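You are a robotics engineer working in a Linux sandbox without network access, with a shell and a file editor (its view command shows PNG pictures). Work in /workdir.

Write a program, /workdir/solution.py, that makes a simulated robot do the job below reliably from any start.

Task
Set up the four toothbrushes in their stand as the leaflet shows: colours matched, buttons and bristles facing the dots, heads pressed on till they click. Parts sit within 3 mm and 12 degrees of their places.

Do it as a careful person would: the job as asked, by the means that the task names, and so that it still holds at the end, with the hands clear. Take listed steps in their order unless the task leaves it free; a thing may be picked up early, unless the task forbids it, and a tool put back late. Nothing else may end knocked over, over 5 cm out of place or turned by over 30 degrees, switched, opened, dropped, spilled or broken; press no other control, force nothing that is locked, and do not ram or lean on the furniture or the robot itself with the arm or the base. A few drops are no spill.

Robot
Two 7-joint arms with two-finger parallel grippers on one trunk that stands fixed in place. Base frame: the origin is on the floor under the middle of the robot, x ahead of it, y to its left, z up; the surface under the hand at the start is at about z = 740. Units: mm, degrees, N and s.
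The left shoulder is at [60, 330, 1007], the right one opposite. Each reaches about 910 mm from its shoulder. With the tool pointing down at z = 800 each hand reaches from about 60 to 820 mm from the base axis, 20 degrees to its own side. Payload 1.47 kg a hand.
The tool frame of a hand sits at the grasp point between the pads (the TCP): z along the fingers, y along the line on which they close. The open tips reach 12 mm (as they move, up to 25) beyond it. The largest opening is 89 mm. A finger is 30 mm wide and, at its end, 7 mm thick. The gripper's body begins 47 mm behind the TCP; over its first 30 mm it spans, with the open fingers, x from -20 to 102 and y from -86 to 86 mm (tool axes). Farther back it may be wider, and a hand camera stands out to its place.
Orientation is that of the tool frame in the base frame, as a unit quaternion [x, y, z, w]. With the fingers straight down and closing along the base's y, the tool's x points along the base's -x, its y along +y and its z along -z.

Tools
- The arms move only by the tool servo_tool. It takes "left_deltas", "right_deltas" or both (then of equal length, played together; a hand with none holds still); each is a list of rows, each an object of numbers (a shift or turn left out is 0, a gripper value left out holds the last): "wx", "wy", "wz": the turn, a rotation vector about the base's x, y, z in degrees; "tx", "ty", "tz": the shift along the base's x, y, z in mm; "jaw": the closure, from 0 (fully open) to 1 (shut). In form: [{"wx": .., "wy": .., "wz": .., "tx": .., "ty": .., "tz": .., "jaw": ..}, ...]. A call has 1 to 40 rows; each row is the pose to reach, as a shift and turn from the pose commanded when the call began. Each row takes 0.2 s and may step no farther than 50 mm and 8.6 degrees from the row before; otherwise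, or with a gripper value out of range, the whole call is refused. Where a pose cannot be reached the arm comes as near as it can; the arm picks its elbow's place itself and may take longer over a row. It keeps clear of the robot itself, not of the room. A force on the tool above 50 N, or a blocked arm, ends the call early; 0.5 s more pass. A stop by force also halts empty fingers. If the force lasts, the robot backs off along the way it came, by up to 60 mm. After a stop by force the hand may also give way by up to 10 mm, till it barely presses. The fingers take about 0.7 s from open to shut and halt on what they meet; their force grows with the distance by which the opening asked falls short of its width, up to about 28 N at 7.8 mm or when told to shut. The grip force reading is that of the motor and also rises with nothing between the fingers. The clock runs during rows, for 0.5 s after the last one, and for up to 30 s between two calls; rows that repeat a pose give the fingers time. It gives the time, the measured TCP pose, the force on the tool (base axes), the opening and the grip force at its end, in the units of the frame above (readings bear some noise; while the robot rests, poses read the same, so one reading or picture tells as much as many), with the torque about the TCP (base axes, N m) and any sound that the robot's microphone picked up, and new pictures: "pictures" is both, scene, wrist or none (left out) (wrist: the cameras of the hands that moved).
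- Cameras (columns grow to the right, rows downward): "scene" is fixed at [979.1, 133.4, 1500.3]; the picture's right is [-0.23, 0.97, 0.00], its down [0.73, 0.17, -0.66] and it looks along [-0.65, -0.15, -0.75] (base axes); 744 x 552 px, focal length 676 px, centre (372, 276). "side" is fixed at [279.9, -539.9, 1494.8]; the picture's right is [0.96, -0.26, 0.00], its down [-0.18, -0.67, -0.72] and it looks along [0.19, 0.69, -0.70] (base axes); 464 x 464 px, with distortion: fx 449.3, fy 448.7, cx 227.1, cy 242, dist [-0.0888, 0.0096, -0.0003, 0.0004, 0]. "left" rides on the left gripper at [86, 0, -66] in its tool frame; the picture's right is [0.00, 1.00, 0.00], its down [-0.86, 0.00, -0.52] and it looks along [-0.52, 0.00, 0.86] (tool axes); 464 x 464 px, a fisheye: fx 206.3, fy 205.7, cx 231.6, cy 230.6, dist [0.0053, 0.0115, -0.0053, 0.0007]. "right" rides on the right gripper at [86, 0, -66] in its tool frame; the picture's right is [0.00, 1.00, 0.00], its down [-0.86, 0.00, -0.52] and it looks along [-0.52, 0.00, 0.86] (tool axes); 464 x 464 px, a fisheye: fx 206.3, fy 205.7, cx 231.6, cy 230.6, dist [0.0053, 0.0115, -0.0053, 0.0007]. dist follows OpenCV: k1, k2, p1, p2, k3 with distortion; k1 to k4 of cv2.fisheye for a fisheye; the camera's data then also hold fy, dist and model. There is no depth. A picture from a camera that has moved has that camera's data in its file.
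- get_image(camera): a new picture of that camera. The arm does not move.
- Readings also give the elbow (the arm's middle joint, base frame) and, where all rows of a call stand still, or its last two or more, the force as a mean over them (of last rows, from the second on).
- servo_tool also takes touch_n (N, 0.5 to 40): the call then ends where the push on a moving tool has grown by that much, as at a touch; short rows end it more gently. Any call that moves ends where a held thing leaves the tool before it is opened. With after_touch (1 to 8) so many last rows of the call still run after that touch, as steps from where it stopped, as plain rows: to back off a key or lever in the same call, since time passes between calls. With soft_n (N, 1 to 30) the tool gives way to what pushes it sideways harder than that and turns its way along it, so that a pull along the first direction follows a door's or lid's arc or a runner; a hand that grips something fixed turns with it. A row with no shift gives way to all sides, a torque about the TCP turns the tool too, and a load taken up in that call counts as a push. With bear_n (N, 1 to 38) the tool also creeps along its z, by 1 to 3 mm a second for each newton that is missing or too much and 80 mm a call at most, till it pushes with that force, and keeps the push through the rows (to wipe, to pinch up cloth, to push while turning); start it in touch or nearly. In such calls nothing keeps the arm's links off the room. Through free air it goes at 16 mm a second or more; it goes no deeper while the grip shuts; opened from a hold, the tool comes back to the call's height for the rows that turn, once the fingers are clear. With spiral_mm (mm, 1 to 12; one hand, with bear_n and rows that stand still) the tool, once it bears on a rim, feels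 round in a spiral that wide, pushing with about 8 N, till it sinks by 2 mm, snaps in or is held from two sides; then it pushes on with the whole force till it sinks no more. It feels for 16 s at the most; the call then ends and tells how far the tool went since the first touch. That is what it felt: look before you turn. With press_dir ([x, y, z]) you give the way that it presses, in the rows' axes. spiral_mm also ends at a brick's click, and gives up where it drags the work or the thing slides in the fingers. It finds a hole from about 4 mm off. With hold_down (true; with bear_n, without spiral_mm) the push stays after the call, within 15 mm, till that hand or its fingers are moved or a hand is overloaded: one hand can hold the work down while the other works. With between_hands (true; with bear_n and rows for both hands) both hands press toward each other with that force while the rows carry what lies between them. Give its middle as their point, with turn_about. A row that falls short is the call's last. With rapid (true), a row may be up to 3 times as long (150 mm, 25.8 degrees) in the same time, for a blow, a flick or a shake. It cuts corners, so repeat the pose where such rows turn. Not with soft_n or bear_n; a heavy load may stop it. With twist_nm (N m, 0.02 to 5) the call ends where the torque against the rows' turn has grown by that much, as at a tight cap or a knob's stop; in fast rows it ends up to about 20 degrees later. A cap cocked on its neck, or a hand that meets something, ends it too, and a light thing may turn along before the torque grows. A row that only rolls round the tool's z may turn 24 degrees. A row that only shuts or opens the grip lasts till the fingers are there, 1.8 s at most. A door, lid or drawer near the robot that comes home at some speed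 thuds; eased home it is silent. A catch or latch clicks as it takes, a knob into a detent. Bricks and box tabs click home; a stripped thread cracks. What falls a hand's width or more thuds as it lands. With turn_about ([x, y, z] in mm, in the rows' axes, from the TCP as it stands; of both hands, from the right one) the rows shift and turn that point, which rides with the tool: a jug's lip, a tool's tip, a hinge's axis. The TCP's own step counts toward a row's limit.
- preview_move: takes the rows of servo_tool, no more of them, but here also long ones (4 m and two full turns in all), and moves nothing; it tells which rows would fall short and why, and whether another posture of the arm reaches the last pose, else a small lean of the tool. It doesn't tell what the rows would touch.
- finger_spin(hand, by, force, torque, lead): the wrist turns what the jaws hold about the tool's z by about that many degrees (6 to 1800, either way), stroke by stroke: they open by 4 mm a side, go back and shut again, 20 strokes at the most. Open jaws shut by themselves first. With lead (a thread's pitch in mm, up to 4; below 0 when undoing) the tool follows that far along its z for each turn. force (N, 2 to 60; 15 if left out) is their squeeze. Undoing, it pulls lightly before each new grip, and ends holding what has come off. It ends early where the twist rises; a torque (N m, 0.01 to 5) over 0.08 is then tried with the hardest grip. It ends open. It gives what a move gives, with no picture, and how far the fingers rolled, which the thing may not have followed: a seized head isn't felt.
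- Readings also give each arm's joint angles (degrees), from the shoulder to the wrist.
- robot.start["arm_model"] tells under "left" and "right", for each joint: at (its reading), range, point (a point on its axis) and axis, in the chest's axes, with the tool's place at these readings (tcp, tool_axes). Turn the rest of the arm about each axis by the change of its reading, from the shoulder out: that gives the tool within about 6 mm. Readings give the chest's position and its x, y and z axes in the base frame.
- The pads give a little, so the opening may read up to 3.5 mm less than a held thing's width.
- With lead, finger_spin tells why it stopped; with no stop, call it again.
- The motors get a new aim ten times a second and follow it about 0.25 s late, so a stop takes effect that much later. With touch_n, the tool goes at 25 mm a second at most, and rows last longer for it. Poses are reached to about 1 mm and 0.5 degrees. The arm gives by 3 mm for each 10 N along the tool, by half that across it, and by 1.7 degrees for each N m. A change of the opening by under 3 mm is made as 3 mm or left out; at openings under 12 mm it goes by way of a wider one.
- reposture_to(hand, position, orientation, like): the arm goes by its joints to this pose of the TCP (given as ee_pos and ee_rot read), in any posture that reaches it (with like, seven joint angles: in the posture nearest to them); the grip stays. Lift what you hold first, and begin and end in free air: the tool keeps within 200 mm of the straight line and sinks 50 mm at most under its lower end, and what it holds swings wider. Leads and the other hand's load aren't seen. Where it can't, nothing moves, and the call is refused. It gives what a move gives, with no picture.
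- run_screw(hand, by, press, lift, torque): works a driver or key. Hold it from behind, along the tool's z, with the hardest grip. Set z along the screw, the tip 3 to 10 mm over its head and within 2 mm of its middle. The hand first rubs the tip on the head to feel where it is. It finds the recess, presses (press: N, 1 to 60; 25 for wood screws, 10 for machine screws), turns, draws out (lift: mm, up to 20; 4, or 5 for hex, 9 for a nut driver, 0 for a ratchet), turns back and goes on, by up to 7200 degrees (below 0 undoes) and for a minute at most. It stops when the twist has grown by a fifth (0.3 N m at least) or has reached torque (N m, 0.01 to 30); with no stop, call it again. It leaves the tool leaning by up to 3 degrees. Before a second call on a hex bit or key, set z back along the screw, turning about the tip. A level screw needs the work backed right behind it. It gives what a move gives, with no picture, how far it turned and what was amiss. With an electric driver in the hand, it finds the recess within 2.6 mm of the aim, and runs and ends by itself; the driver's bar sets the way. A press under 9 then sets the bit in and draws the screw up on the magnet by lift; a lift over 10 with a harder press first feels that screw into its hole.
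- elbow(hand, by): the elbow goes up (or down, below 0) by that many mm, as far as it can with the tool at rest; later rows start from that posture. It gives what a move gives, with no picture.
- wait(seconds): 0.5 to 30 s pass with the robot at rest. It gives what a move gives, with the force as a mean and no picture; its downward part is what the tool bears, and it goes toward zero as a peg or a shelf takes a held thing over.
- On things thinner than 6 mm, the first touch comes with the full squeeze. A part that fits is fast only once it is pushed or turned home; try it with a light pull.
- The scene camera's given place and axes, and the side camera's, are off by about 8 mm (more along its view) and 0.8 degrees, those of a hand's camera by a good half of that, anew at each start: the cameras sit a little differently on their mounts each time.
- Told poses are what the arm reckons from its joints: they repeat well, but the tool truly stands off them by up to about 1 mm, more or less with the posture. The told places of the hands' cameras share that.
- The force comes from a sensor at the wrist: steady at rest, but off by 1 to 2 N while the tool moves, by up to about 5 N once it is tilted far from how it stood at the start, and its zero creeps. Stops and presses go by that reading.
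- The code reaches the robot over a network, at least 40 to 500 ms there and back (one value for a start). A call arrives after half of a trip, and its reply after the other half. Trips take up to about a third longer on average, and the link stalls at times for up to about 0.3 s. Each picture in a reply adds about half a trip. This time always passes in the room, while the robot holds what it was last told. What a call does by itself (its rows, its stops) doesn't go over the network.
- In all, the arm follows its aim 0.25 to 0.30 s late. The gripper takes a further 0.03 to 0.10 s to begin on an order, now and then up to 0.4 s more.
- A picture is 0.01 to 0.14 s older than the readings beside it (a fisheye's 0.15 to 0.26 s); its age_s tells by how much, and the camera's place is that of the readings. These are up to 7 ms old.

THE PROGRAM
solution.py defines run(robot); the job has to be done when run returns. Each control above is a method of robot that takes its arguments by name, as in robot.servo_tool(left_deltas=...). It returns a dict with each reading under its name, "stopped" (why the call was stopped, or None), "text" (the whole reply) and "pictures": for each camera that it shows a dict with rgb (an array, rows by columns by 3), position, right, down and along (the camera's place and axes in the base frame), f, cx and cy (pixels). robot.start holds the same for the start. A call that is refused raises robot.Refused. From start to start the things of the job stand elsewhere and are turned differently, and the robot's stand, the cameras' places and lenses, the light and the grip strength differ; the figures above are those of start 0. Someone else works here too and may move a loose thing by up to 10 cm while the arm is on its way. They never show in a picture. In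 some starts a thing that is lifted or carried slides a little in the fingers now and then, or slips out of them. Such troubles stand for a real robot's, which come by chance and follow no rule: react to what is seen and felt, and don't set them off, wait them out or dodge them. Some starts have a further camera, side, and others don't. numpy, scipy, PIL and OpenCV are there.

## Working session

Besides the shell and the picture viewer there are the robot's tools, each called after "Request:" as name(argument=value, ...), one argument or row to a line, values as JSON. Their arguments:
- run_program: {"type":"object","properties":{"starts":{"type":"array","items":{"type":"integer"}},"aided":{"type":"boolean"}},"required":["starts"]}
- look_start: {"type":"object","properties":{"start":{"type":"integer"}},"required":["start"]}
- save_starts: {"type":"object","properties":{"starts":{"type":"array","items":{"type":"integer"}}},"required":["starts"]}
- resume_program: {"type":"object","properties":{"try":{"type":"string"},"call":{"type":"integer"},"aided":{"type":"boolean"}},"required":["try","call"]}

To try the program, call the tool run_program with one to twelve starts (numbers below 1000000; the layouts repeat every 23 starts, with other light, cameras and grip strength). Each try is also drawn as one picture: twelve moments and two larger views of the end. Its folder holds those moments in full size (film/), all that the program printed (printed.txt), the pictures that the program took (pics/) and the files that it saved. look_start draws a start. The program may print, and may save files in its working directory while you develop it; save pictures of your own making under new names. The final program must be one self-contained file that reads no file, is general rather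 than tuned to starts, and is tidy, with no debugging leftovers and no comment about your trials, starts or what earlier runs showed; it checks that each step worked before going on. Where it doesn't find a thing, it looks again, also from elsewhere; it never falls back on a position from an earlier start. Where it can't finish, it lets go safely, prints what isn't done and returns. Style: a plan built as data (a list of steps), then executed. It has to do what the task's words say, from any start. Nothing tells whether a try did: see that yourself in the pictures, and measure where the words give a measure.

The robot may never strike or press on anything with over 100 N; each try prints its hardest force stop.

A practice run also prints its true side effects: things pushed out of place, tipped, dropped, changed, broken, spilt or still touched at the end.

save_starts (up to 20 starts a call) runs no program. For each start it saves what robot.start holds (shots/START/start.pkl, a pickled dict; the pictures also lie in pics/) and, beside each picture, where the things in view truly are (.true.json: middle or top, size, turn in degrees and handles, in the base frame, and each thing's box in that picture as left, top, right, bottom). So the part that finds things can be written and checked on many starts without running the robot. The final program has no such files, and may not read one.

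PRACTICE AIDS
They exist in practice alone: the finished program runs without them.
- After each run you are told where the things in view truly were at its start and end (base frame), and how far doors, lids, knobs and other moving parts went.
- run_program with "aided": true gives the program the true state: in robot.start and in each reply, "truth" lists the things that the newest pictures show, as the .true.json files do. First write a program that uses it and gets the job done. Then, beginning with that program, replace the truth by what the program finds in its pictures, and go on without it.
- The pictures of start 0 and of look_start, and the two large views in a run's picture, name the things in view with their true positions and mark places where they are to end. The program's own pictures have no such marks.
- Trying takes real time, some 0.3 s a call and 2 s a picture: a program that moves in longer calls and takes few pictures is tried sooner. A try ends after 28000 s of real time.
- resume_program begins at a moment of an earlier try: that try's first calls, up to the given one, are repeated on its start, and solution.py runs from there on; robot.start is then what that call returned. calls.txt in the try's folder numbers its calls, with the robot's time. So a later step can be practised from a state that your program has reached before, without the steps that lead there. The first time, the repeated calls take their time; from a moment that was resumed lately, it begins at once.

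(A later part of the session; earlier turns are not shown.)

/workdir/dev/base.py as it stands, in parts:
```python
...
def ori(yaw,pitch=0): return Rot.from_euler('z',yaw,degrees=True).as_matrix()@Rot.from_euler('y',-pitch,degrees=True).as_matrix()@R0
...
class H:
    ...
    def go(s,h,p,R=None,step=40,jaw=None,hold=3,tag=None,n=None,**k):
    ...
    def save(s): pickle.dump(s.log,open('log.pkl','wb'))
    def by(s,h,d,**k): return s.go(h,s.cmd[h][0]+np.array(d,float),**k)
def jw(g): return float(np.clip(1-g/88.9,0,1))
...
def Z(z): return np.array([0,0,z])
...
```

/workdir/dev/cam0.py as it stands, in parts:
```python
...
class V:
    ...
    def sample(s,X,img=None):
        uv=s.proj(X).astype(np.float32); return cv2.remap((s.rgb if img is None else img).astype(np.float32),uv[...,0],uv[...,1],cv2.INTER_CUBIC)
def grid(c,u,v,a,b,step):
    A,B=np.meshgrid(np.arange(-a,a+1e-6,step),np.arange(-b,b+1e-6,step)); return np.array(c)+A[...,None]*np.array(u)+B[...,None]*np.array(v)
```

Request:
resume_program(
  try="006_start0",
  call=17,
  aided=true,
)

```text
start 0: the program ran to its end; ended at 99 s after 45 calls; force stops 0; side effects: none; picture: runs/007_start0/film.png
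truly, at the start (base frame, mm): toothbrush stand middle [525.0, 32.0, 770.0], turned -93.0 degrees; blue toothbrush handle middle [417.0, 162.0, 818.0], turned -68.0 degrees; blue marker ring middle [544.0, -189.0, 764.0], turned -93.0 degrees; pink toothbrush handle middle [576.0, 240.0, 818.0], turned -123.0 degrees; pink marker ring middle [479.0, -186.0, 764.0], turned -93.0 degrees; green toothbrush handle middle [508.0, 188.0, 818.0], turned -93.0 degrees; green marker ring middle [547.0, -130.0, 764.0], turned -93.0 degrees; yellow toothbrush handle middle [446.0, 246.0, 818.0], turned -43.0 degrees; yellow marker ring middle [482.0, -126.0, 764.0], turned -93.0 degrees; new brush head middle [399.0, 48.0, 789.0], turned -93.0 degrees; new brush head middle [396.0, -18.0, 789.0], turned -58.0 degrees; new brush head middle [393.0, -81.0, 789.0], turned -118.0 degrees; new brush head middle [389.0, -147.0, 789.0], turned -78.0 degrees; grey work board middle [480.0, 24.0, 753.0], turned -93.0 degrees
truly, at the end (base frame, mm): toothbrush stand middle [525.0, 32.0, 770.0], turned -93.0 degrees; blue toothbrush handle middle [535.0, 109.0, 828.0], turned -93.0 degrees; blue marker ring middle [535.0, 110.0, 870.0], turned -90.0 degrees; pink toothbrush handle middle [576.0, 240.0, 818.0], turned -123.0 degrees; pink marker ring middle [479.0, -186.0, 764.0], turned -93.0 degrees; green toothbrush handle middle [508.0, 188.0, 818.0], turned -93.0 degrees; green marker ring middle [547.0, -130.0, 764.0], turned -93.0 degrees; yellow toothbrush handle middle [446.0, 246.0, 818.0], turned -43.0 degrees; yellow marker ring middle [482.0, -126.0, 764.0], turned -93.0 degrees; new brush head middle [534.0, 110.0, 912.0], turned -93.0 degrees; new brush head middle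 [396.0, -18.0, 789.0], turned -58.0 degrees; new brush head middle [393.0, -81.0, 789.0], turned -118.0 degrees; new brush head middle [389.0, -147.0, 789.0], turned -78.0 degrees; grey work board middle [480.0, 24.0, 753.0], turned -93.0 degrees; toothbrush leaflet middle [763.0, -25.0, 873.0], turned -90.0 degrees; boat funnel middle [495.0, 635.0, 762.0], turned -90.0 degrees
```

```bash
cd /workdir; grep -v '^[0-9]*  r' $(ls -d runs/* | tail -1)/out.txt | sed 's/toothbrush //; s/stopped in row//; s/(right hand): the force on the tool changed by a.*//'; grep -i click $(ls -d runs/* | tail -1)/printed.txt
```

```text
0 open r t40.9 want[534.2 110.3 892. ] err[0.1 0.4 0.1] F[-0.1, 0.2, 0.2] M[-0.02, -0.02, 0.0] gap30.3 0.1  
4 grip r t48.3 want[399.5  48.5 792. ] err[ 0.1  0.4 -0.1] F[-0.2, 0.2, 0.2] M[-0.03, -0.02, 0.0] gap13.7 28.3  
      blue handle [535.0, 110.0, 828.0] yaw-93.0 tilt0 [762.0, 894.0]
      new brush head [399.0, 48.0, 790.0] yaw-93.0 tilt0 [752.0, 827.0]
6 hover r t51.8 want[535.  110.3 938. ] err[0.2 0.4 0.3] F[-0.1, 0.0, -0.1] M[0.0, -0.02, -0.01] gap13.7 27.5  
      blue handle [535.0, 110.0, 828.0] yaw-93.0 tilt0 [762.0, 894.0]
      new brush head [535.0, 110.0, 936.0] yaw-93.0 tilt1 [898.0, 973.0]
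8 try(0, 0) r t54.2 want[535.  110.3 910. ] err[ 0.2  0.7 24.2] F[-0.1, 0.3, 0.4] M[-0.02, -0.02, 0.0] gap13.7 27.9  4 
      blue handle [535.0, 110.0, 828.0] yaw-93.0 tilt0 [762.0, 894.0]
      new brush head [535.0, 110.0, 932.0] yaw-93.0 tilt0 [894.0, 969.0]
11 try(1, 0) r t57.5 want[536.  110.3 910. ] err[ 0.3  0.6 24. ] F[0.0, 0.1, 0.4] M[0.0, 0.02, 0.0] gap13.7 27.7  4 
      blue handle [535.0, 110.0, 828.0] yaw-93.0 tilt0 [762.0, 894.0]
      new brush head [536.0, 110.0, 932.0] yaw-93.0 tilt0 [894.0, 969.0]
14 try(-1, 0) r t61.3 want[534.  110.3 910. ] err[ 0.3  0.  17.7] F[-0.2, 0.0, -0.2] M[0.0, -0.03, 0.0] gap13.7 27.7  6 
      blue handle [536.0, 109.0, 828.0] yaw-93.0 tilt0 [762.0, 894.0]
      new brush head [534.0, 110.0, 925.0] yaw-93.0 tilt0 [888.0, 963.0]
17 try(2, 0) r t64.6 want[537.  110.3 910. ] err[ 0.3  0.3 23.9] F[0.1, 0.1, 0.5] M[0.01, 0.01, 0.0] gap13.7 28.5  4 
      blue handle [535.0, 109.0, 828.0] yaw-93.0 tilt0 [762.0, 894.0]
      new brush head [537.0, 110.0, 932.0] yaw-93.0 tilt0 [894.0, 969.0]
20 try(-2, 0) r t68.4 want[533.  110.3 910. ] err[ 0.6  0.5 17.3] F[0.1, -0.1, -0.5] M[0.01, 0.01, 0.01] gap13.7 28.1  7 
      blue handle [535.0, 110.0, 828.0] yaw-93.0 tilt0 [762.0, 894.0]
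      new brush head [533.0, 110.0, 925.0] yaw-93.0 tilt0 [887.0, 962.0]
23 try(0, 1.5) r t71.6 want[535.  111.8 910. ] err[-0.2 -0.1 24.2] F[0.0, -0.1, 0.5] M[0.0, 0.0, 0.0] gap13.7 27.9  3 
      blue handle [535.0, 109.0, 828.0] yaw-93.0 tilt0 [762.0, 894.0]
      new brush head [534.0, 111.0, 931.0] yaw-93.0 tilt0 [894.0, 969.0]
26 try(0, -1.5) r t74.8 want[535.  108.8 910. ] err[ 0.7  0.  24. ] F[-0.2, 0.0, 0.5] M[-0.02, -0.01, 0.0] gap13.7 28.0  4 
      blue handle [535.0, 110.0, 828.0] yaw-93.0 tilt0 [762.0, 894.0]
      new brush head [535.0, 108.0, 932.0] yaw-93.0 tilt0 [894.0, 969.0]
29 try(0, 0) r t78.6 want[535.  110.3 910. ] err[ 0.3  0.4 17.5] F[-0.1, 0.1, -0.1] M[-0.03, 0.0, -0.01] gap13.7 28.4  6 
      blue handle [536.0, 110.0, 828.0] yaw-93.0 tilt1 [762.0, 894.0]
      new brush head [535.0, 110.0, 925.0] yaw-93.0 tilt0 [888.0, 963.0]
30 press r t79.8 want[535.  110.3 924.5] err[0.7 0.8 3. ] F[-0.3, -0.1, 2.5] M[-0.01, 0.0, -0.01] gap13.7 27.6  
31 press r t81.1 want[535.  110.3 921.5] err[0.6 0.7 5.5] F[-0.3, -0.2, 5.9] M[-0.02, 0.03, 0.0] gap13.7 27.9  
32 press r t82.3 want[535.  110.3 918.5] err[0.2 0.5 4.2] F[-0.4, 0.2, 4.4] M[-0.07, 0.0, -0.01] gap13.7 28.0  
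      blue handle [536.0, 110.0, 828.0] yaw-93.0 tilt1 [762.0, 894.0]
      new brush head [535.0, 110.0, 920.0] yaw-93.0 tilt0 [883.0, 958.0]
33 press r t83.6 want[535.  110.3 915.5] err[0.5 0.6 5.5] F[-0.5, -0.2, 6.0] M[-0.03, 0.03, 0.0] gap13.7 28.2  
34 press r t84.8 want[535.  110.3 912.5] err[0.9 1.3 8.4] F[-1.1, -0.9, 9.6] M[-0.06, 0.07, 0.0] gap13.7 27.5  
35 press r t86.0 want[535.  110.3 909.5] err[ 1.2  1.5 11.2] F[-1.7, -1.1, 12.9] M[-0.12, 0.1, -0.01] gap13.7 27.8  
      blue handle [537.0, 110.0, 828.0] yaw-93.0 tilt2 [762.0, 895.0]
      new brush head [536.0, 111.0, 918.0] yaw-93.0 tilt1 [881.0, 956.0]
36 press r t87.3 want[535.  110.3 906.5] err[ 1.1  1.5 13.1] F[-1.4, -1.2, 14.4] M[-0.1, 0.1, 0.0] gap13.7 27.5  
37 press r t88.5 want[535.  110.3 903.5] err[ 2.1  2.3 15.4] F[-1.9, -1.4, 17.6] M[-0.1, 0.1, 0.0] gap13.7 28.3  
38 press r t89.8 want[535.  110.3 900.5] err[ 2.1  2.4 17.8] F[-1.5, -1.4, 19.7] M[-0.09, 0.08, 0.0] gap13.7 27.7  
      blue handle [537.0, 111.0, 828.0] yaw-93.0 tilt2 [762.0, 895.0]
      new brush head [537.0, 112.0, 916.0] yaw-93.0 tilt1 [878.0, 954.0]
39 press r t91.0 want[535.  110.3 897.5] err[ 2.3  1.8 15.6] F[-1.0, -1.2, 17.4] M[-0.12, 0.05, 0.0] gap13.3 27.6  {'heard': 'snap'}
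40 press r t92.3 want[535.  110.3 894.5] err[ 2.5  2.3 18.5] F[-2.0, -1.9, 21.1] M[-0.16, 0.08, 0.01] gap13.3 27.5  
41 press r t93.5 want[535.  110.3 891.5] err[ 3.1  2.7 21.6] F[-2.4, -2.6, 24.7] M[-0.21, 0.18, 0.01] gap13.3 27.5  
      blue handle [537.0, 111.0, 828.0] yaw-93.0 tilt3 [762.0, 895.0]
      new brush head [538.0, 113.0, 912.0] yaw-93.0 tilt2 [874.0, 950.0]
42 back r t95.0 want[535.  110.3 927.5] err[ 0.2 -0.3 -0.3] F[0.4, 0.2, -0.7] M[-0.03, -0.03, 0.01] gap13.3 27.7  
      blue handle [536.0, 109.0, 842.0] yaw-93.0 tilt1 [776.0, 909.0]
      new brush head [535.0, 110.0, 926.0] yaw-93.0 tilt2 [888.0, 964.0]
43 open r t96.7 want[535.  110.3 927.5] err[ 0.2 -0.2  0.5] F[0.2, 0.3, 0.1] M[-0.05, 0.02, 0.01] gap30.0 0.0  
      blue handle [535.0, 109.0, 828.0] yaw-93.0 tilt0 [762.0, 894.0]
      new brush head [534.0, 110.0, 912.0] yaw-93.0 tilt1 [874.0, 949.0]
44 end r t98.7 want[535.  110.3 997.5] err[ 0.1 -0.1  0.5] F[0.0, 0.1, -0.1] M[-0.02, 0.0, 0.0] gap30.0 0.1  
      blue handle [535.0, 109.0, 828.0] yaw-93.0 tilt0 [762.0, 894.0]
      new brush head [534.0, 110.0, 912.0] yaw-93.0 tilt1 [874.0, 949.0]
```

```bash
cd /workdir
cat > dev/e6.py <<'EOF'
def run(robot):
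    h=H(robot); W=dict(pictures='wrist')
    T={}
    def upd(o):
        for t in o.get('truth',[]):
            if 'head' not in t['name']: T[t['name']]=t
        hs=[t for t in o.get('truth',[]) if 'head' in t['name']]
        if len(hs)==4: T['heads']=hs
    upd(robot.start); pickle.dump(robot.start,open('start.pkl','wb'))
    S=np.array(T['toothbrush stand']['centre'])*[1,1,0]
    park={'left':[400,400,1050],'right':[400,-400,1050]}
    def reach(hand,p,r=640):
        sh=np.array([60,330 if hand=='left' else -330]); d=p[:2]-sh; n=np.linalg.norm(d)
        return np.r_[sh+d*min(1,r/n),p[2]]
    h.go('left',park['left'],ori(0),hold=0,step=50)
    for hand,sg in(('right',-1),('left',1)):
        for d,y,pt,g in[((-40,110,1030),0,0,89),((10,20,960),50,0,45),((30,-20,950),100,0,15),((-10,10,950),10,18,89)]:
            o=h.go(hand,reach(hand,S+[d[0],sg*d[1],d[2]]),ori(sg*y,pt),jaw=jw(g),step=50,tag='cal',hold=4,**W); upd(o)
        if hand=='right': h.go(hand,park[hand],ori(0),hold=0,step=50)
    def trial(hand,get,z,yawoff,gap,up):
        t=get(); p=np.array(t['centre'])*[1,1,0]; y=t['yaw']+90 if yawoff else 0; R=ori(y)
        lim=(-15,90) if hand=='left' else (-90,15); 
        if not lim[0]<=y<=lim[1]: y=y+180 if hand=='left' else y-180; h.go(hand,h.cmd[hand][0],ori(y/2),hold=0); R=ori(y)
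        h.go(hand,np.r_[p[:2],max(h.cmd[hand][0][2],930)],R,jaw=jw(gap),step=50,hold=0)
        h.watch=lambda u:u['name']==t['name'] and np.hypot(*(np.array(u['centre'])-h.cmd[hand][0])[:2])<(40 if 'head' in u['name'] else 400)
        for k in range(2):
            o=h.go(hand,p+R@[0,25,0]+Z(up),tag='look',**W); upd(o)
            t2=get(); p2=np.array(t2['centre'])*[1,1,0]
            if np.linalg.norm(p2-p)<3: break
            h.out.write(f'MOVED {t} {t2}\n'); p=p2
        h.go(hand,p+Z(up),hold=0)
        h.go(hand,p+Z(z),step=25,tag='down',**W)
        o=h.by(hand,[0,0,0],jaw=1,hold=5,tag='grip',**W)
        if o[hand+'_finger_gap']>5:
            h.go(hand,p+Z(z+145),tag='lift',**W)
            h.go(hand,p+[-20,0,z+145]+np.array([0,-120 if hand=='left' else 120,0]),tag='carry',**W)
            o=h.go(hand,p+Z(z+145),tag='carry',**W)
            if o[hand+'_finger_gap']>5:
                h.go(hand,p+Z(z+15),hold=0); h.go(hand,p+Z(z-3),step=4,touch_n=2,hold=0)
        h.by(hand,[0,0,0],jaw=jw(gap)); h.go(hand,p+Z(940),tag='left',**W); h.watch=None
    trial('left',lambda:T['blue toothbrush handle'],850,1,50,925)
    h.go('left',np.r_[park['left'][:2],960],ori(60),hold=0,step=50); h.go('left',park['left'],ori(0),hold=0,step=50)
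    trial('right',lambda:T['pink marker ring'],786,0,35,840)
    hp=sorted(T['heads'],key=lambda t:t['centre'][1])[1]['centre']
    trial('right',lambda:min(T['heads'],key=lambda t:np.linalg.norm(np.array(t['centre'])-hp)),795,1,35,870)
    h.save()
EOF
cat dev/base.py dev/e6.py > solution.py
```

```text
(no output)
```

Request:
run_program(
  starts=[1,2,3,6,10,11],
  aided=true,
)

```text
start 1: the program ran to its end; ended at 117 s after 48 calls; force stops 0; side effects: none; picture: runs/008_start1/film.png
truly, at the start (base frame, mm): toothbrush stand middle [695.0, -47.0, 770.0], turned 149.0 degrees; blue toothbrush handle middle [568.0, 117.0, 818.0], turned -63.0 degrees; blue marker ring middle [725.0, -223.0, 764.0], turned -88.0 degrees; pink toothbrush handle middle [719.0, 208.0, 818.0], turned -118.0 degrees; pink marker ring middle [660.0, -225.0, 764.0], turned -88.0 degrees; green toothbrush handle middle [656.0, 150.0, 818.0], turned -88.0 degrees; green marker ring middle [723.0, -163.0, 764.0], turned -88.0 degrees; yellow toothbrush handle middle [589.0, 203.0, 818.0], turned -38.0 degrees; yellow marker ring middle [658.0, -165.0, 764.0], turned -88.0 degrees; new brush head middle [560.0, 2.0, 789.0], turned -88.0 degrees; new brush head middle [562.0, -65.0, 789.0], turned -53.0 degrees; new brush head middle [565.0, -127.0, 789.0], turned -113.0 degrees; new brush head middle [567.0, -194.0, 789.0], turned -73.0 degrees
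truly, at the end (base frame, mm): toothbrush stand middle [695.0, -47.0, 770.0], turned 149.0 degrees; blue toothbrush handle middle [568.0, 116.0, 818.0], turned -63.0 degrees; blue marker ring middle [725.0, -223.0, 764.0], turned -88.0 degrees; pink toothbrush handle middle [719.0, 208.0, 818.0], turned -118.0 degrees; pink marker ring middle [660.0, -225.0, 764.0], turned -88.0 degrees; green toothbrush handle middle [656.0, 150.0, 818.0], turned -88.0 degrees; green marker ring middle [723.0, -163.0, 764.0], turned -88.0 degrees; yellow toothbrush handle middle [589.0, 203.0, 818.0], turned -38.0 degrees; yellow marker ring middle [658.0, -165.0, 764.0], turned -88.0 degrees; new brush head middle [560.0, 2.0, 789.0], turned -88.0 degrees; new brush head middle [562.0, -65.0, 789.0], turned -53.0 degrees; new brush head middle [564.0, -128.0, 790.0], turned -113.0 degrees; new brush head middle [567.0, -194.0, 789.0], turned -73.0 degrees; grey work board middle [642.0, -15.0, 753.0], turned -88.0 degrees; toothbrush leaflet middle [938.0, -118.0, 873.0], turned -97.0 degrees; boat funnel middle [645.0, 535.0, 762.0], turned -90.0 degrees

start 2: the program ran to its end; ended at 98 s after 48 calls; force stops 0; side effects: none; picture: runs/008_start2/film.png
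truly, at the start (base frame, mm): toothbrush stand middle [634.0, -41.0, 770.0], turned -133.0 degrees; blue toothbrush handle middle [539.0, 126.0, 818.0], turned -71.0 degrees; blue marker ring middle [645.0, -233.0, 764.0], turned -96.0 degrees; pink toothbrush handle middle [702.0, 193.0, 818.0], turned -126.0 degrees; pink marker ring middle [580.0, -226.0, 764.0], turned -96.0 degrees; green toothbrush handle middle [632.0, 146.0, 818.0], turned -96.0 degrees; green marker ring middle [652.0, -173.0, 764.0], turned -96.0 degrees; yellow toothbrush handle middle [573.0, 208.0, 818.0], turned -46.0 degrees; yellow marker ring middle [587.0, -166.0, 764.0], turned -96.0 degrees; new brush head middle [514.0, 13.0, 789.0], turned -96.0 degrees; new brush head middle [507.0, -53.0, 789.0], turned -61.0 degrees; new brush head middle [500.0, -115.0, 789.0], turned -121.0 degrees; new brush head middle [493.0, -181.0, 789.0], turned -81.0 degrees; grey work board middle [594.0, -16.0, 753.0], turned -96.0 degrees
truly, at the end (base frame, mm): toothbrush stand middle [634.0, -41.0, 770.0], turned -133.0 degrees; blue toothbrush handle middle [539.0, 126.0, 818.0], turned -71.0 degrees; blue marker ring middle [645.0, -233.0, 764.0], turned -96.0 degrees; pink toothbrush handle middle [702.0, 193.0, 818.0], turned -126.0 degrees; pink marker ring middle [580.0, -226.0, 764.0], turned -93.0 degrees; green toothbrush handle middle [632.0, 146.0, 818.0], turned -96.0 degrees; green marker ring middle [651.0, -173.0, 764.0], turned -96.0 degrees; yellow toothbrush handle middle [573.0, 208.0, 818.0], turned -46.0 degrees; yellow marker ring middle [587.0, -166.0, 764.0], turned -96.0 degrees; new brush head middle [514.0, 13.0, 789.0], turned -96.0 degrees; new brush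 head middle [507.0, -53.0, 789.0], turned -61.0 degrees; new brush head middle [500.0, -115.0, 789.0], turned -121.0 degrees; new brush head middle [493.0, -181.0, 789.0], turned -81.0 degrees; grey work board middle [594.0, -16.0, 753.0], turned -96.0 degrees; boat funnel middle [595.0, 535.0, 762.0], turned -90.0 degrees; funnel crown middle [515.0, 611.0, 746.0], turned -90.0 degrees

start 3: the program ran to its end; ended at 116 s after 48 calls; force stops 0; side effects: none; picture: runs/008_start3/film.png
truly, at the start (base frame, mm): toothbrush stand middle [619.0, 92.0, 770.0], turned 55.0 degrees; blue toothbrush handle middle [502.0, 209.0, 818.0], turned -68.0 degrees; blue marker ring middle [629.0, -143.0, 764.0], turned -93.0 degrees; pink toothbrush handle middle [661.0, 286.0, 818.0], turned -123.0 degrees; pink marker ring middle [564.0, -140.0, 764.0], turned -93.0 degrees; green toothbrush handle middle [593.0, 234.0, 818.0], turned -93.0 degrees; green marker ring middle [632.0, -83.0, 764.0], turned -93.0 degrees; yellow toothbrush handle middle [531.0, 292.0, 818.0], turned -43.0 degrees; yellow marker ring middle [567.0, -80.0, 764.0], turned -93.0 degrees; new brush head middle [484.0, 94.0, 789.0], turned -93.0 degrees; new brush head middle [481.0, 28.0, 789.0], turned -58.0 degrees; new brush head middle [477.0, -35.0, 789.0], turned -118.0 degrees; new brush head middle [474.0, -101.0, 789.0], turned -78.0 degrees; grey work board middle [565.0, 70.0, 753.0], turned -93.0 degrees
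truly, at the end (base frame, mm): toothbrush stand middle [619.0, 92.0, 770.0], turned 55.0 degrees; blue toothbrush handle middle [502.0, 209.0, 818.0], turned -68.0 degrees; blue marker ring middle [629.0, -143.0, 764.0], turned -93.0 degrees; pink toothbrush handle middle [661.0, 286.0, 818.0], turned -123.0 degrees; pink marker ring middle [564.0, -140.0, 764.0], turned -92.0 degrees; green toothbrush handle middle [593.0, 234.0, 818.0], turned -93.0 degrees; green marker ring middle [632.0, -83.0, 764.0], turned -93.0 degrees; yellow toothbrush handle middle [531.0, 292.0, 818.0], turned -43.0 degrees; yellow marker ring middle [567.0, -80.0, 764.0], turned -93.0 degrees; new brush head middle [484.0, 94.0, 789.0], turned -93.0 degrees; new brush head middle [481.0, 28.0, 789.0], turned -58.0 degrees; new brush head middle [477.0, -35.0, 789.0], turned -117.0 degrees; new brush head middle [474.0, -101.0, 789.0], turned -78.0 degrees; grey work board middle [565.0, 70.0, 753.0], turned -93.0 degrees; toothbrush leaflet middle [855.0, 125.0, 873.0], turned -86.0 degrees; boat funnel middle [545.0, 685.0, 762.0], turned -90.0 degrees

start 6: the program ran to its end; ended at 113 s after 48 calls; force stops 0; side effects: none; picture: runs/008_start6/film.png
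truly, at the start (base frame, mm): toothbrush stand middle [575.0, 34.0, 770.0], turned -87.0 degrees; blue toothbrush handle middle [453.0, 153.0, 818.0], turned -62.0 degrees; blue marker ring middle [616.0, -184.0, 764.0], turned -87.0 degrees; pink toothbrush handle middle [604.0, 246.0, 818.0], turned -117.0 degrees; pink marker ring middle [551.0, -188.0, 764.0], turned -87.0 degrees; green toothbrush handle middle [542.0, 187.0, 818.0], turned -87.0 degrees; green marker ring middle [613.0, -125.0, 764.0], turned -87.0 degrees; yellow toothbrush handle middle [474.0, 239.0, 818.0], turned -37.0 degrees; yellow marker ring middle [548.0, -128.0, 764.0], turned -87.0 degrees; new brush head middle [447.0, 37.0, 789.0], turned -87.0 degrees; new brush head middle [451.0, -29.0, 789.0], turned -52.0 degrees; new brush head middle [454.0, -92.0, 789.0], turned -112.0 degrees; new brush head middle [457.0, -158.0, 789.0], turned -72.0 degrees; grey work board middle [530.0, 22.0, 753.0], turned -87.0 degrees
truly, at the end (base frame, mm): toothbrush stand middle [575.0, 34.0, 770.0], turned -87.0 degrees; blue toothbrush handle middle [451.0, 152.0, 818.0], turned -65.0 degrees; blue marker ring middle [616.0, -184.0, 764.0], turned -87.0 degrees; pink toothbrush handle middle [604.0, 246.0, 818.0], turned -117.0 degrees; pink marker ring middle [551.0, -188.0, 764.0], turned -88.0 degrees; green toothbrush handle middle [542.0, 187.0, 818.0], turned -87.0 degrees; green marker ring middle [613.0, -125.0, 764.0], turned -87.0 degrees; yellow toothbrush handle middle [474.0, 239.0, 818.0], turned -37.0 degrees; yellow marker ring middle [548.0, -128.0, 764.0], turned -87.0 degrees; new brush head middle [447.0, 37.0, 789.0], turned -87.0 degrees; new brush head middle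 [451.0, -29.0, 789.0], turned -52.0 degrees; new brush head middle [454.0, -91.0, 789.0], turned -112.0 degrees; new brush head middle [457.0, -158.0, 789.0], turned -72.0 degrees; grey work board middle [530.0, 22.0, 753.0], turned -87.0 degrees; toothbrush leaflet middle [824.0, 38.0, 873.0], turned -94.0 degrees; boat funnel middle [545.0, 685.0, 762.0], turned -90.0 degrees

start 10: the program ran to its end; ended at 105 s after 48 calls; force stops 0; side effects: none; picture: runs/008_start10/film.png
truly, at the start (base frame, mm): toothbrush stand middle [619.0, -24.0, 770.0], turned 42.0 degrees; blue toothbrush handle middle [515.0, 122.0, 818.0], turned -68.0 degrees; blue marker ring middle [643.0, -230.0, 764.0], turned -93.0 degrees; pink toothbrush handle middle [674.0, 199.0, 818.0], turned -123.0 degrees; pink marker ring middle [578.0, -227.0, 764.0], turned -93.0 degrees; green toothbrush handle middle [607.0, 147.0, 818.0], turned -93.0 degrees; green marker ring middle [646.0, -170.0, 764.0], turned -93.0 degrees; yellow toothbrush handle middle [545.0, 205.0, 818.0], turned -43.0 degrees; yellow marker ring middle [581.0, -167.0, 764.0], turned -93.0 degrees; new brush head middle [497.0, 7.0, 789.0], turned -93.0 degrees; new brush head middle [494.0, -59.0, 789.0], turned -58.0 degrees; new brush head middle [491.0, -121.0, 789.0], turned -118.0 degrees; new brush head middle [487.0, -188.0, 789.0], turned -78.0 degrees; grey work board middle [578.0, -17.0, 753.0], turned -93.0 degrees
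truly, at the end (base frame, mm): toothbrush stand middle [619.0, -24.0, 770.0], turned 42.0 degrees; blue toothbrush handle middle [516.0, 121.0, 818.0], turned -68.0 degrees; blue marker ring middle [643.0, -230.0, 764.0], turned -93.0 degrees; pink toothbrush handle middle [674.0, 199.0, 818.0], turned -123.0 degrees; pink marker ring middle [578.0, -227.0, 764.0], turned -92.0 degrees; green toothbrush handle middle [607.0, 147.0, 818.0], turned -93.0 degrees; green marker ring middle [646.0, -170.0, 764.0], turned -93.0 degrees; yellow toothbrush handle middle [545.0, 205.0, 818.0], turned -43.0 degrees; yellow marker ring middle [581.0, -167.0, 764.0], turned -93.0 degrees; new brush head middle [497.0, 7.0, 789.0], turned -93.0 degrees; new brush head middle [494.0, -59.0, 789.0], turned -58.0 degrees; new brush head middle [491.0, -122.0, 789.0], turned -118.0 degrees; new brush head middle [487.0, -188.0, 789.0], turned -78.0 degrees; grey work board middle [578.0, -17.0, 753.0], turned -93.0 degrees; boat funnel middle [595.0, 585.0, 762.0], turned -90.0 degrees; funnel crown middle [515.0, 661.0, 746.0], turned -90.0 degrees

start 11: the program ran to its end; ended at 104 s after 48 calls; force stops 0; side effects: none; picture: runs/008_start11/film.png
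truly, at the start (base frame, mm): toothbrush stand middle [589.0, -23.0, 770.0], turned -52.0 degrees; blue toothbrush handle middle [466.0, 84.0, 818.0], turned -61.0 degrees; blue marker ring middle [635.0, -250.0, 764.0], turned -86.0 degrees; pink toothbrush handle middle [614.0, 180.0, 818.0], turned -116.0 degrees; pink marker ring middle [570.0, -254.0, 764.0], turned -86.0 degrees; green toothbrush handle middle [553.0, 120.0, 818.0], turned -86.0 degrees; green marker ring middle [631.0, -190.0, 764.0], turned -86.0 degrees; yellow toothbrush handle middle [484.0, 170.0, 818.0], turned -36.0 degrees; yellow marker ring middle [566.0, -195.0, 764.0], turned -86.0 degrees; new brush head middle [462.0, -32.0, 789.0], turned -86.0 degrees; new brush head middle [467.0, -98.0, 789.0], turned -51.0 degrees; new brush head middle [471.0, -161.0, 789.0], turned -111.0 degrees; new brush head middle [476.0, -227.0, 789.0], turned -71.0 degrees; grey work board middle [545.0, -46.0, 753.0], turned -86.0 degrees
truly, at the end (base frame, mm): toothbrush stand middle [588.0, -23.0, 770.0], turned -52.0 degrees; blue toothbrush handle middle [466.0, 83.0, 818.0], turned -61.0 degrees; blue marker ring middle [635.0, -250.0, 764.0], turned -86.0 degrees; pink toothbrush handle middle [614.0, 180.0, 818.0], turned -116.0 degrees; pink marker ring middle [569.0, -254.0, 764.0], turned -87.0 degrees; green toothbrush handle middle [553.0, 120.0, 818.0], turned -86.0 degrees; green marker ring middle [631.0, -190.0, 764.0], turned -86.0 degrees; yellow toothbrush handle middle [484.0, 170.0, 818.0], turned -36.0 degrees; yellow marker ring middle [566.0, -195.0, 764.0], turned -86.0 degrees; new brush head middle [462.0, -32.0, 789.0], turned -86.0 degrees; new brush head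 middle [467.0, -98.0, 789.0], turned -51.0 degrees; new brush head middle [471.0, -161.0, 789.0], turned -111.0 degrees; new brush head middle [476.0, -227.0, 789.0], turned -71.0 degrees; grey work board middle [545.0, -46.0, 753.0], turned -86.0 degrees; boat funnel middle [545.0, 535.0, 762.0], turned -90.0 degrees; funnel crown middle [465.0, 611.0, 746.0], turned -90.0 degrees
```

```bash
cd /workdir; for r in $(ls -d runs/* | tail -6); do echo == $r; python3 - $r <<'EOF'
import sys,re
L=open(sys.argv[1]+'/out.txt').read().split('\n')
for i,l in enumerate(L):
    m=re.match(r'\d+ (\w*) (\w) t(\S+) want\[(.*?)\] err\[(.*?)\].*gap(\S+) (\S+) (.*)',l)
    if l.startswith('MOVED'): print(l)
    if not m: continue
    w=[float(x) for x in m[4].split()]; e=[float(x) for x in m[5].split()]
    odd=(m[8].strip() and 'changed by' not in m[8]) or (max(map(abs,e))>3 and m[1])
    if m[1] in('grip','lift','carry','left') or odd:
        n=re.search(r'\[(.*?)\] yaw(\S+) tilt(\S+)',L[i+1]) if L[i+1].startswith('   ') else None
        rel=[round(float(x)-a-b,1) for x,a,b in zip(n[1].split(','),w,e)] if n else None
        print(m[1],m[2],m[3],m[6],rel,n and n[2],n and n[3],(e,m[8]) if odd else '',end=' | ' if m[1]!='left' else '\n')
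EOF
done
```

```text
== runs/008_start1
grip l 43.2 26.8 [-1.2, -0.4, -32.0] -63.0 0  | lift l 45.6 26.8 [-0.6, -0.6, -32.2] -63.0 0  | carry l 47.9 26.8 [-0.4, -0.4, -32.5] -63.0 0  | carry l 50.3 26.8 [-0.7, 0.2, -31.8] -63.0 0  | left l 58.1 50.1 [0.7, -0.8, -122.3] -63.0 0 
grip r 76.9 17.2 [0.4, 0.2, -22.1] -88.0 0  | lift r 79.3 17.2 [0.5, 0.1, -21.8] -88.0 0  | carry r 81.6 17.2 [0.4, 0.3, -21.7] -88.0 0  | carry r 84.0 17.2 [0.5, 0.0, -22.2] -88.0 0  | left r 91.8 35.6 [0.4, 0.1, -175.9] -88.0 0 
grip r 102.4 13.7 [0.8, 0.1, -4.9] -113.0 0  | lift r 104.9 13.7 [0.6, 0.2, -5.0] -113.0 1  | carry r 107.3 13.7 [15.8, 9.4, -150.8] -88.0 0  | carry r 109.6 13.7 [0.7, 0.0, -5.8] -113.0 1  | left r 116.9 35.2 [-0.8, -1.0, -150.2] -113.0 0 
== runs/008_start10
grip l 37.1 26.9 [0.2, 0.0, -31.9] -68.0 0  | lift l 39.2 26.9 [0.5, 0.2, -31.4] -68.0 0  | carry l 41.3 26.9 [0.3, -0.1, -32.0] -68.0 0  | carry l 43.5 26.9 [0.1, 0.0, -31.9] -68.0 0  | left l 52.0 49.7 [1.8, -1.8, -121.3] -68.0 0 
grip r 66.8 17.1 [0.8, -0.3, -21.8] -92.0 0  | lift r 68.9 17.1 [0.4, -0.1, -22.1] -92.0 0  | carry r 71.0 17.1 [0.2, 0.1, -22.2] -92.0 0  | carry r 73.0 17.1 [0.5, 0.0, -21.7] -92.0 0  | left r 80.2 35.7 [-0.5, -0.3, -176.0] -92.0 0 
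grip r 89.0 13.6 [-0.4, -0.3, -5.5] -118.0 0  | lift r 91.8 13.6 [-0.8, -0.2, -6.4] -118.0 1  | carry r 93.9 13.6 [26.3, 7.5, -150.9] -93.0 0  | carry r 96.0 13.6 [-1.0, 0.4, -5.8] -118.0 1  | left r 104.6 35.3 [0.5, -2.1, -150.6] -118.0 0 
== runs/008_start11
grip l 38.8 26.8 [-0.9, -0.5, -32.0] -61.0 0  | lift l 40.9 26.8 [-1.0, -0.2, -31.3] -61.0 0  | carry l 43.0 26.8 [-0.9, 0.2, -31.8] -61.0 0  | carry l 45.0 26.8 [-0.8, 0.1, -31.9] -61.0 0  | left l 52.2 49.6 [0.4, -1.0, -121.7] -61.0 0 
grip r 69.0 17.2 [-0.5, -0.3, -21.8] -87.0 0  | lift r 71.1 17.2 [0.3, -0.4, -22.0] -87.0 0  | carry r 73.2 17.2 [-0.5, -0.4, -21.4] -87.0 0  | carry r 75.3 17.2 [0.2, 0.0, -21.9] -87.0 0  | left r 82.5 35.6 [-1.3, 0.3, -175.6] -87.0 0 
grip r 90.4 13.6 [0.4, -1.1, -5.0] -112.0 1  | lift r 92.5 13.6 [0.0, -0.5, -5.8] -112.0 2  | carry r 94.6 13.6 [10.5, 9.1, -151.0] -86.0 0  | carry r 96.7 13.6 [0.5, -0.1, -5.3] -112.0 2  | left r 103.8 35.2 [0.4, 0.4, -150.9] -111.0 0 
== runs/008_start2
grip l 36.6 26.9 [0.7, -0.9, -32.2] -71.0 0  | lift l 38.6 26.9 [0.2, -0.3, -32.3] -71.0 0  | carry l 40.6 26.9 [0.3, 0.1, -32.0] -71.0 0  | carry l 42.7 26.9 [0.0, -0.3, -32.8] -71.0 0  | left l 49.3 49.7 [0.4, 0.0, -122.0] -71.0 0 
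grip r 65.5 17.7 [0.3, -0.5, -22.3] -95.0 0  | lift r 67.5 17.7 [0.8, -0.4, -22.3] -95.0 0  | carry r 69.5 17.7 [0.2, -0.1, -21.9] -95.0 0  | carry r 71.6 17.7 [1.0, 0.1, -22.8] -95.0 0  |  r 73.6 0.0 None None None ([-0.4, 0.0, 17.8], 'stopped in row 1 (right hand): the held thing left the tool; the comma ') | left r 77.3 34.7 [-0.1, -0.4, -176.0] -93.0 0 
grip r 85.3 13.6 [-0.1, 0.3, -5.0] -121.0 0  | lift r 87.3 13.6 [-0.2, 0.3, -5.4] -121.0 0  | carry r 89.3 13.6 [33.6, 7.7, -150.9] -96.0 0  | carry r 91.3 13.6 [-0.2, -0.1, -3.3] -121.0 0  | left r 98.3 35.2 [0.6, 0.0, -150.6] -121.0 0 
== runs/008_start3
grip l 42.9 26.8 [-0.5, 0.3, -32.3] -68.0 0  | lift l 45.4 26.8 [0.1, 0.2, -32.4] -68.0 0  | carry l 47.8 26.8 [0.1, 0.2, -32.6] -68.0 0  | carry l 50.3 26.8 [0.0, -0.2, -31.9] -68.0 0  | left l 58.2 49.6 [0.2, 0.7, -121.9] -68.0 0 
grip r 75.4 17.3 [0.0, 0.9, -22.4] -92.0 0  | lift r 77.8 17.3 [0.0, 0.4, -22.1] -92.0 0  | carry r 80.2 17.3 [0.0, 0.8, -21.7] -92.0 0  | carry r 82.7 17.3 [-0.1, 0.8, -21.6] -92.0 0  | left r 90.7 35.5 [0.5, -0.3, -175.8] -92.0 0 
grip r 100.5 13.7 [1.0, 0.5, -5.0] -118.0 0  | lift r 103.0 13.7 [0.1, 0.5, -5.1] -118.0 1  | carry r 105.4 13.7 [27.9, 8.5, -150.7] -93.0 0  | carry r 107.9 13.7 [0.5, 0.3, -5.5] -118.0 1  | left r 115.2 35.1 [0.1, 0.3, -151.5] -117.0 0 
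== runs/008_start6
grip l 41.5 26.8 [-0.4, -0.2, -31.7] -62.0 1  | lift l 43.9 26.8 [0.2, -0.3, -31.1] -62.0 1  | carry l 46.2 26.8 [0.1, -0.3, -31.9] -62.0 1  | carry l 48.5 26.8 [0.1, -0.1, -31.3] -62.0 1  | left l 56.4 49.7 [-1.7, -2.2, -121.7] -65.0 0 
grip r 72.7 17.2 [0.8, -0.3, -21.9] -88.0 0  | lift r 75.1 17.2 [-0.2, 0.0, -21.8] -88.0 0  | carry r 77.4 17.2 [-0.4, -0.4, -21.7] -88.0 0  | carry r 79.7 17.2 [-0.4, -0.1, -22.6] -88.0 0  | left r 87.4 35.2 [0.0, -0.8, -176.5] -88.0 0 
grip r 97.7 13.7 [0.0, 0.9, -5.0] -112.0 2  | lift r 100.1 13.7 [-1.6, 1.1, -6.2] -112.0 1  | carry r 102.4 13.7 [12.9, 8.5, -151.2] -87.0 0  | carry r 104.7 13.7 [-1.1, 0.9, -6.1] -112.0 1  | left r 112.6 35.2 [0.1, 0.8, -150.6] -112.0 0 
```

```bash
cd /workdir
cat > dev/t4.py <<'EOF'
import sys,glob; sys.path.insert(0,'dev')
from cam0 import *
def lc(c): c=np.maximum(c,1); return np.log(c[[0,2]]/c[1])
for r in sorted(glob.glob('runs/008*')):
    L=pickle.load(open(r+'/log.pkl','rb')); T={t['name']:t for _,o in L for t in o.get('truth',[])}
    S=T['toothbrush stand'];B=T['grey work board']
    for k,(tag,o) in enumerate(L):
        if tag!='cal' or k in(2,3,7,8): continue
        h=list(o['pictures'])[0]; v=V(o,h); a=np.radians(S['yaw']); ex=np.array([np.cos(a),np.sin(a),0]); ey=np.array([-ex[1],ex[0],0])
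        st=np.percentile(v.sample(grid(np.array(S['centre'])+[0,0,18],ex,ey,90,25,2)).reshape(-1,3),70,axis=0)
        bd=np.median(v.sample(grid(np.array(B['centre']),[1,0,0],[0,1,0],120,220,4)).reshape(-1,3),axis=0)
        wd=np.median(v.sample(grid(np.array(B['centre'])-[165,0,12],[1,0,0],[0,1,0],8,150,4)).reshape(-1,3),axis=0)
        gb=np.median(v.rgb[432:450,200:264].reshape(-1,3),axis=0)
        print(r[-7:],k,h[0],'stand',st.round(),lc(st),'board',bd.round(),lc(bd)-lc(st),'wood',lc(wd)-lc(st),'grip',gb,lc(gb)-lc(st))
EOF
python3 dev/t4.py
python3 - <<'EOF'
import pickle,glob,cv2,numpy as np
rows=[]
for r in sorted(glob.glob('/workdir/runs/008*'))[:5]:
    L=pickle.load(open(r+'/log.pkl','rb'))
    c=[o for t,o in L if t=='cal']; lk=[o for t,o in L if t=='look']; lf=[o for t,o in L if t=='lift']
    rows.append(np.hstack([cv2.resize(list(o['pictures'].values())[0]['rgb'],(330,330),interpolation=cv2.INTER_AREA) for o in (c[0],c[2],c[5],lk[0],lk[2],lf[2])]))
cv2.imwrite('/workdir/v/a.png',np.vstack(rows)[...,::-1])
EOF
```

```text
_start1 1 r stand [214. 218. 219.] [-0.02  0.  ] board [152. 163. 175.] [-0.05  0.07] wood [ 0.08 -0.18] grip [160. 163. 167.] [-0.    0.02]
_start1 4 r stand [219. 222. 222.] [-0.01  0.  ] board [155. 167. 180.] [-0.06  0.07] wood [ 0.01 -0.  ] grip [132. 135. 139.] [-0.01  0.03]
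_start1 6 l stand [210. 205. 199.] [ 0.02 -0.03] board [149. 153. 156.] [-0.05  0.05] wood [ 0.06 -0.13] grip [171. 169. 165.] [-0.01  0.01]
_start1 9 l stand [215. 211. 204.] [ 0.02 -0.03] board [150. 155. 158.] [-0.05  0.06] wood [ 0.06 -0.14] grip [132. 131. 129.] [-0.01  0.02]
start10 1 r stand [239. 233. 227.] [ 0.03 -0.02] board [161. 162. 169.] [-0.03  0.07] wood [ 0.14 -0.22] grip [189. 182. 179.] [0.01 0.01]
start10 4 r stand [245. 237. 230.] [ 0.03 -0.03] board [167. 168. 174.] [-0.04  0.07] wood [-0.03  0.03] grip [142. 135. 131.] [ 0.02 -0.  ]
start10 6 l stand [206. 203. 203.] [0.01 0.  ] board [141. 144. 153.] [-0.03  0.06] wood [ 0.09 -0.03] grip [163. 161. 163.] [0.   0.01]
start10 9 l stand [216. 213. 213.] [0.02 0.  ] board [143. 145. 156.] [-0.03  0.07] wood [-0.02 -0.  ] grip [132. 129. 131.] [0.01 0.02]
start11 1 r stand [229. 229. 231.] [-0.    0.01] board [159. 165. 179.] [-0.03  0.08] wood [ 0.09 -0.18] grip [194. 193. 198.] [0.01 0.02]
start11 4 r stand [225. 224. 225.] [0.01 0.  ] board [163. 169. 183.] [-0.04  0.08] wood [-0.01 -0.  ] grip [188. 187. 192.] [0.   0.02]
start11 6 l stand [230. 216. 212.] [ 0.06 -0.02] board [166. 160. 168.] [-0.03  0.07] wood [ 0.06 -0.11] grip [194. 183. 182.] [-0.    0.01]
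start11 9 l stand [243. 228. 223.] [ 0.06 -0.02] board [170. 166. 175.] [-0.04  0.07] wood [-0.06  0.02] grip [165. 153. 154.] [0.01 0.03]
_start2 1 r stand [215. 210. 206.] [ 0.02 -0.02] board [134. 135. 142.] [-0.03  0.07] wood [ 0.14 -0.24] grip [186. 181. 179.] [0.   0.01]
_start2 4 r stand [196. 190. 185.] [ 0.03 -0.03] board [124. 126. 131.] [-0.04  0.07] wood [-0.03  0.03] grip [103.  98.  97.] [0.02 0.02]
_start2 6 l stand [226. 221. 218.] [ 0.02 -0.01] board [150. 151. 159.] [-0.03  0.07] wood [ 0.09 -0.17] grip [188. 183. 184.] [0.   0.02]
_start2 9 l stand [231. 224. 220.] [ 0.03 -0.02] board [146. 147. 155.] [-0.03  0.07] wood [-0.03  0.02] grip [169. 162. 163.] [0.01 0.02]
_start3 1 r stand [219. 210. 205.] [ 0.04 -0.02] board [147. 145. 151.] [-0.03  0.07] wood [ 0.1  -0.19] grip [169. 156. 150.] [ 0.04 -0.02]
_start3 4 r stand [192. 182. 176.] [ 0.05 -0.04] board [144. 142. 145.] [-0.03  0.06] wood [-0.05  0.04] grip [145. 131. 123.] [ 0.05 -0.03]
_start3 6 l stand [202. 204. 207.] [-0.01  0.02] board [142. 148. 160.] [-0.03  0.06] wood [ 0.09 -0.17] grip [156. 153. 157.] [0.03 0.01]
_start3 9 l stand [198. 198. 201.] [-0.    0.01] board [136. 142. 155.] [-0.04  0.07] wood [ 0.   -0.01] grip [120. 112. 108.] [ 0.07 -0.05]
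_start6 1 r stand [252. 248. 244.] [ 0.02 -0.01] board [171. 172. 180.] [-0.02  0.06] wood [ 0.11 -0.21] grip [210. 203. 200.] [ 0.02 -0.  ]
_start6 4 r stand [236. 228. 223.] [ 0.04 -0.02] board [168. 168. 175.] [-0.04  0.07] wood [-0.04  0.02] grip [140. 134. 130.] [ 0.01 -0.01]
_start6 6 l stand [215. 206. 200.] [ 0.04 -0.03] board [148. 147. 150.] [-0.03  0.05] wood [ 0.08 -0.17] grip [176. 169. 164.] [-0.  0.]
_start6 9 l stand [202. 193. 185.] [ 0.04 -0.04] board [133. 131. 134.] [-0.03  0.06] wood [-0.04  0.04] grip [132. 125. 120.] [ 0.01 -0.  ]
```

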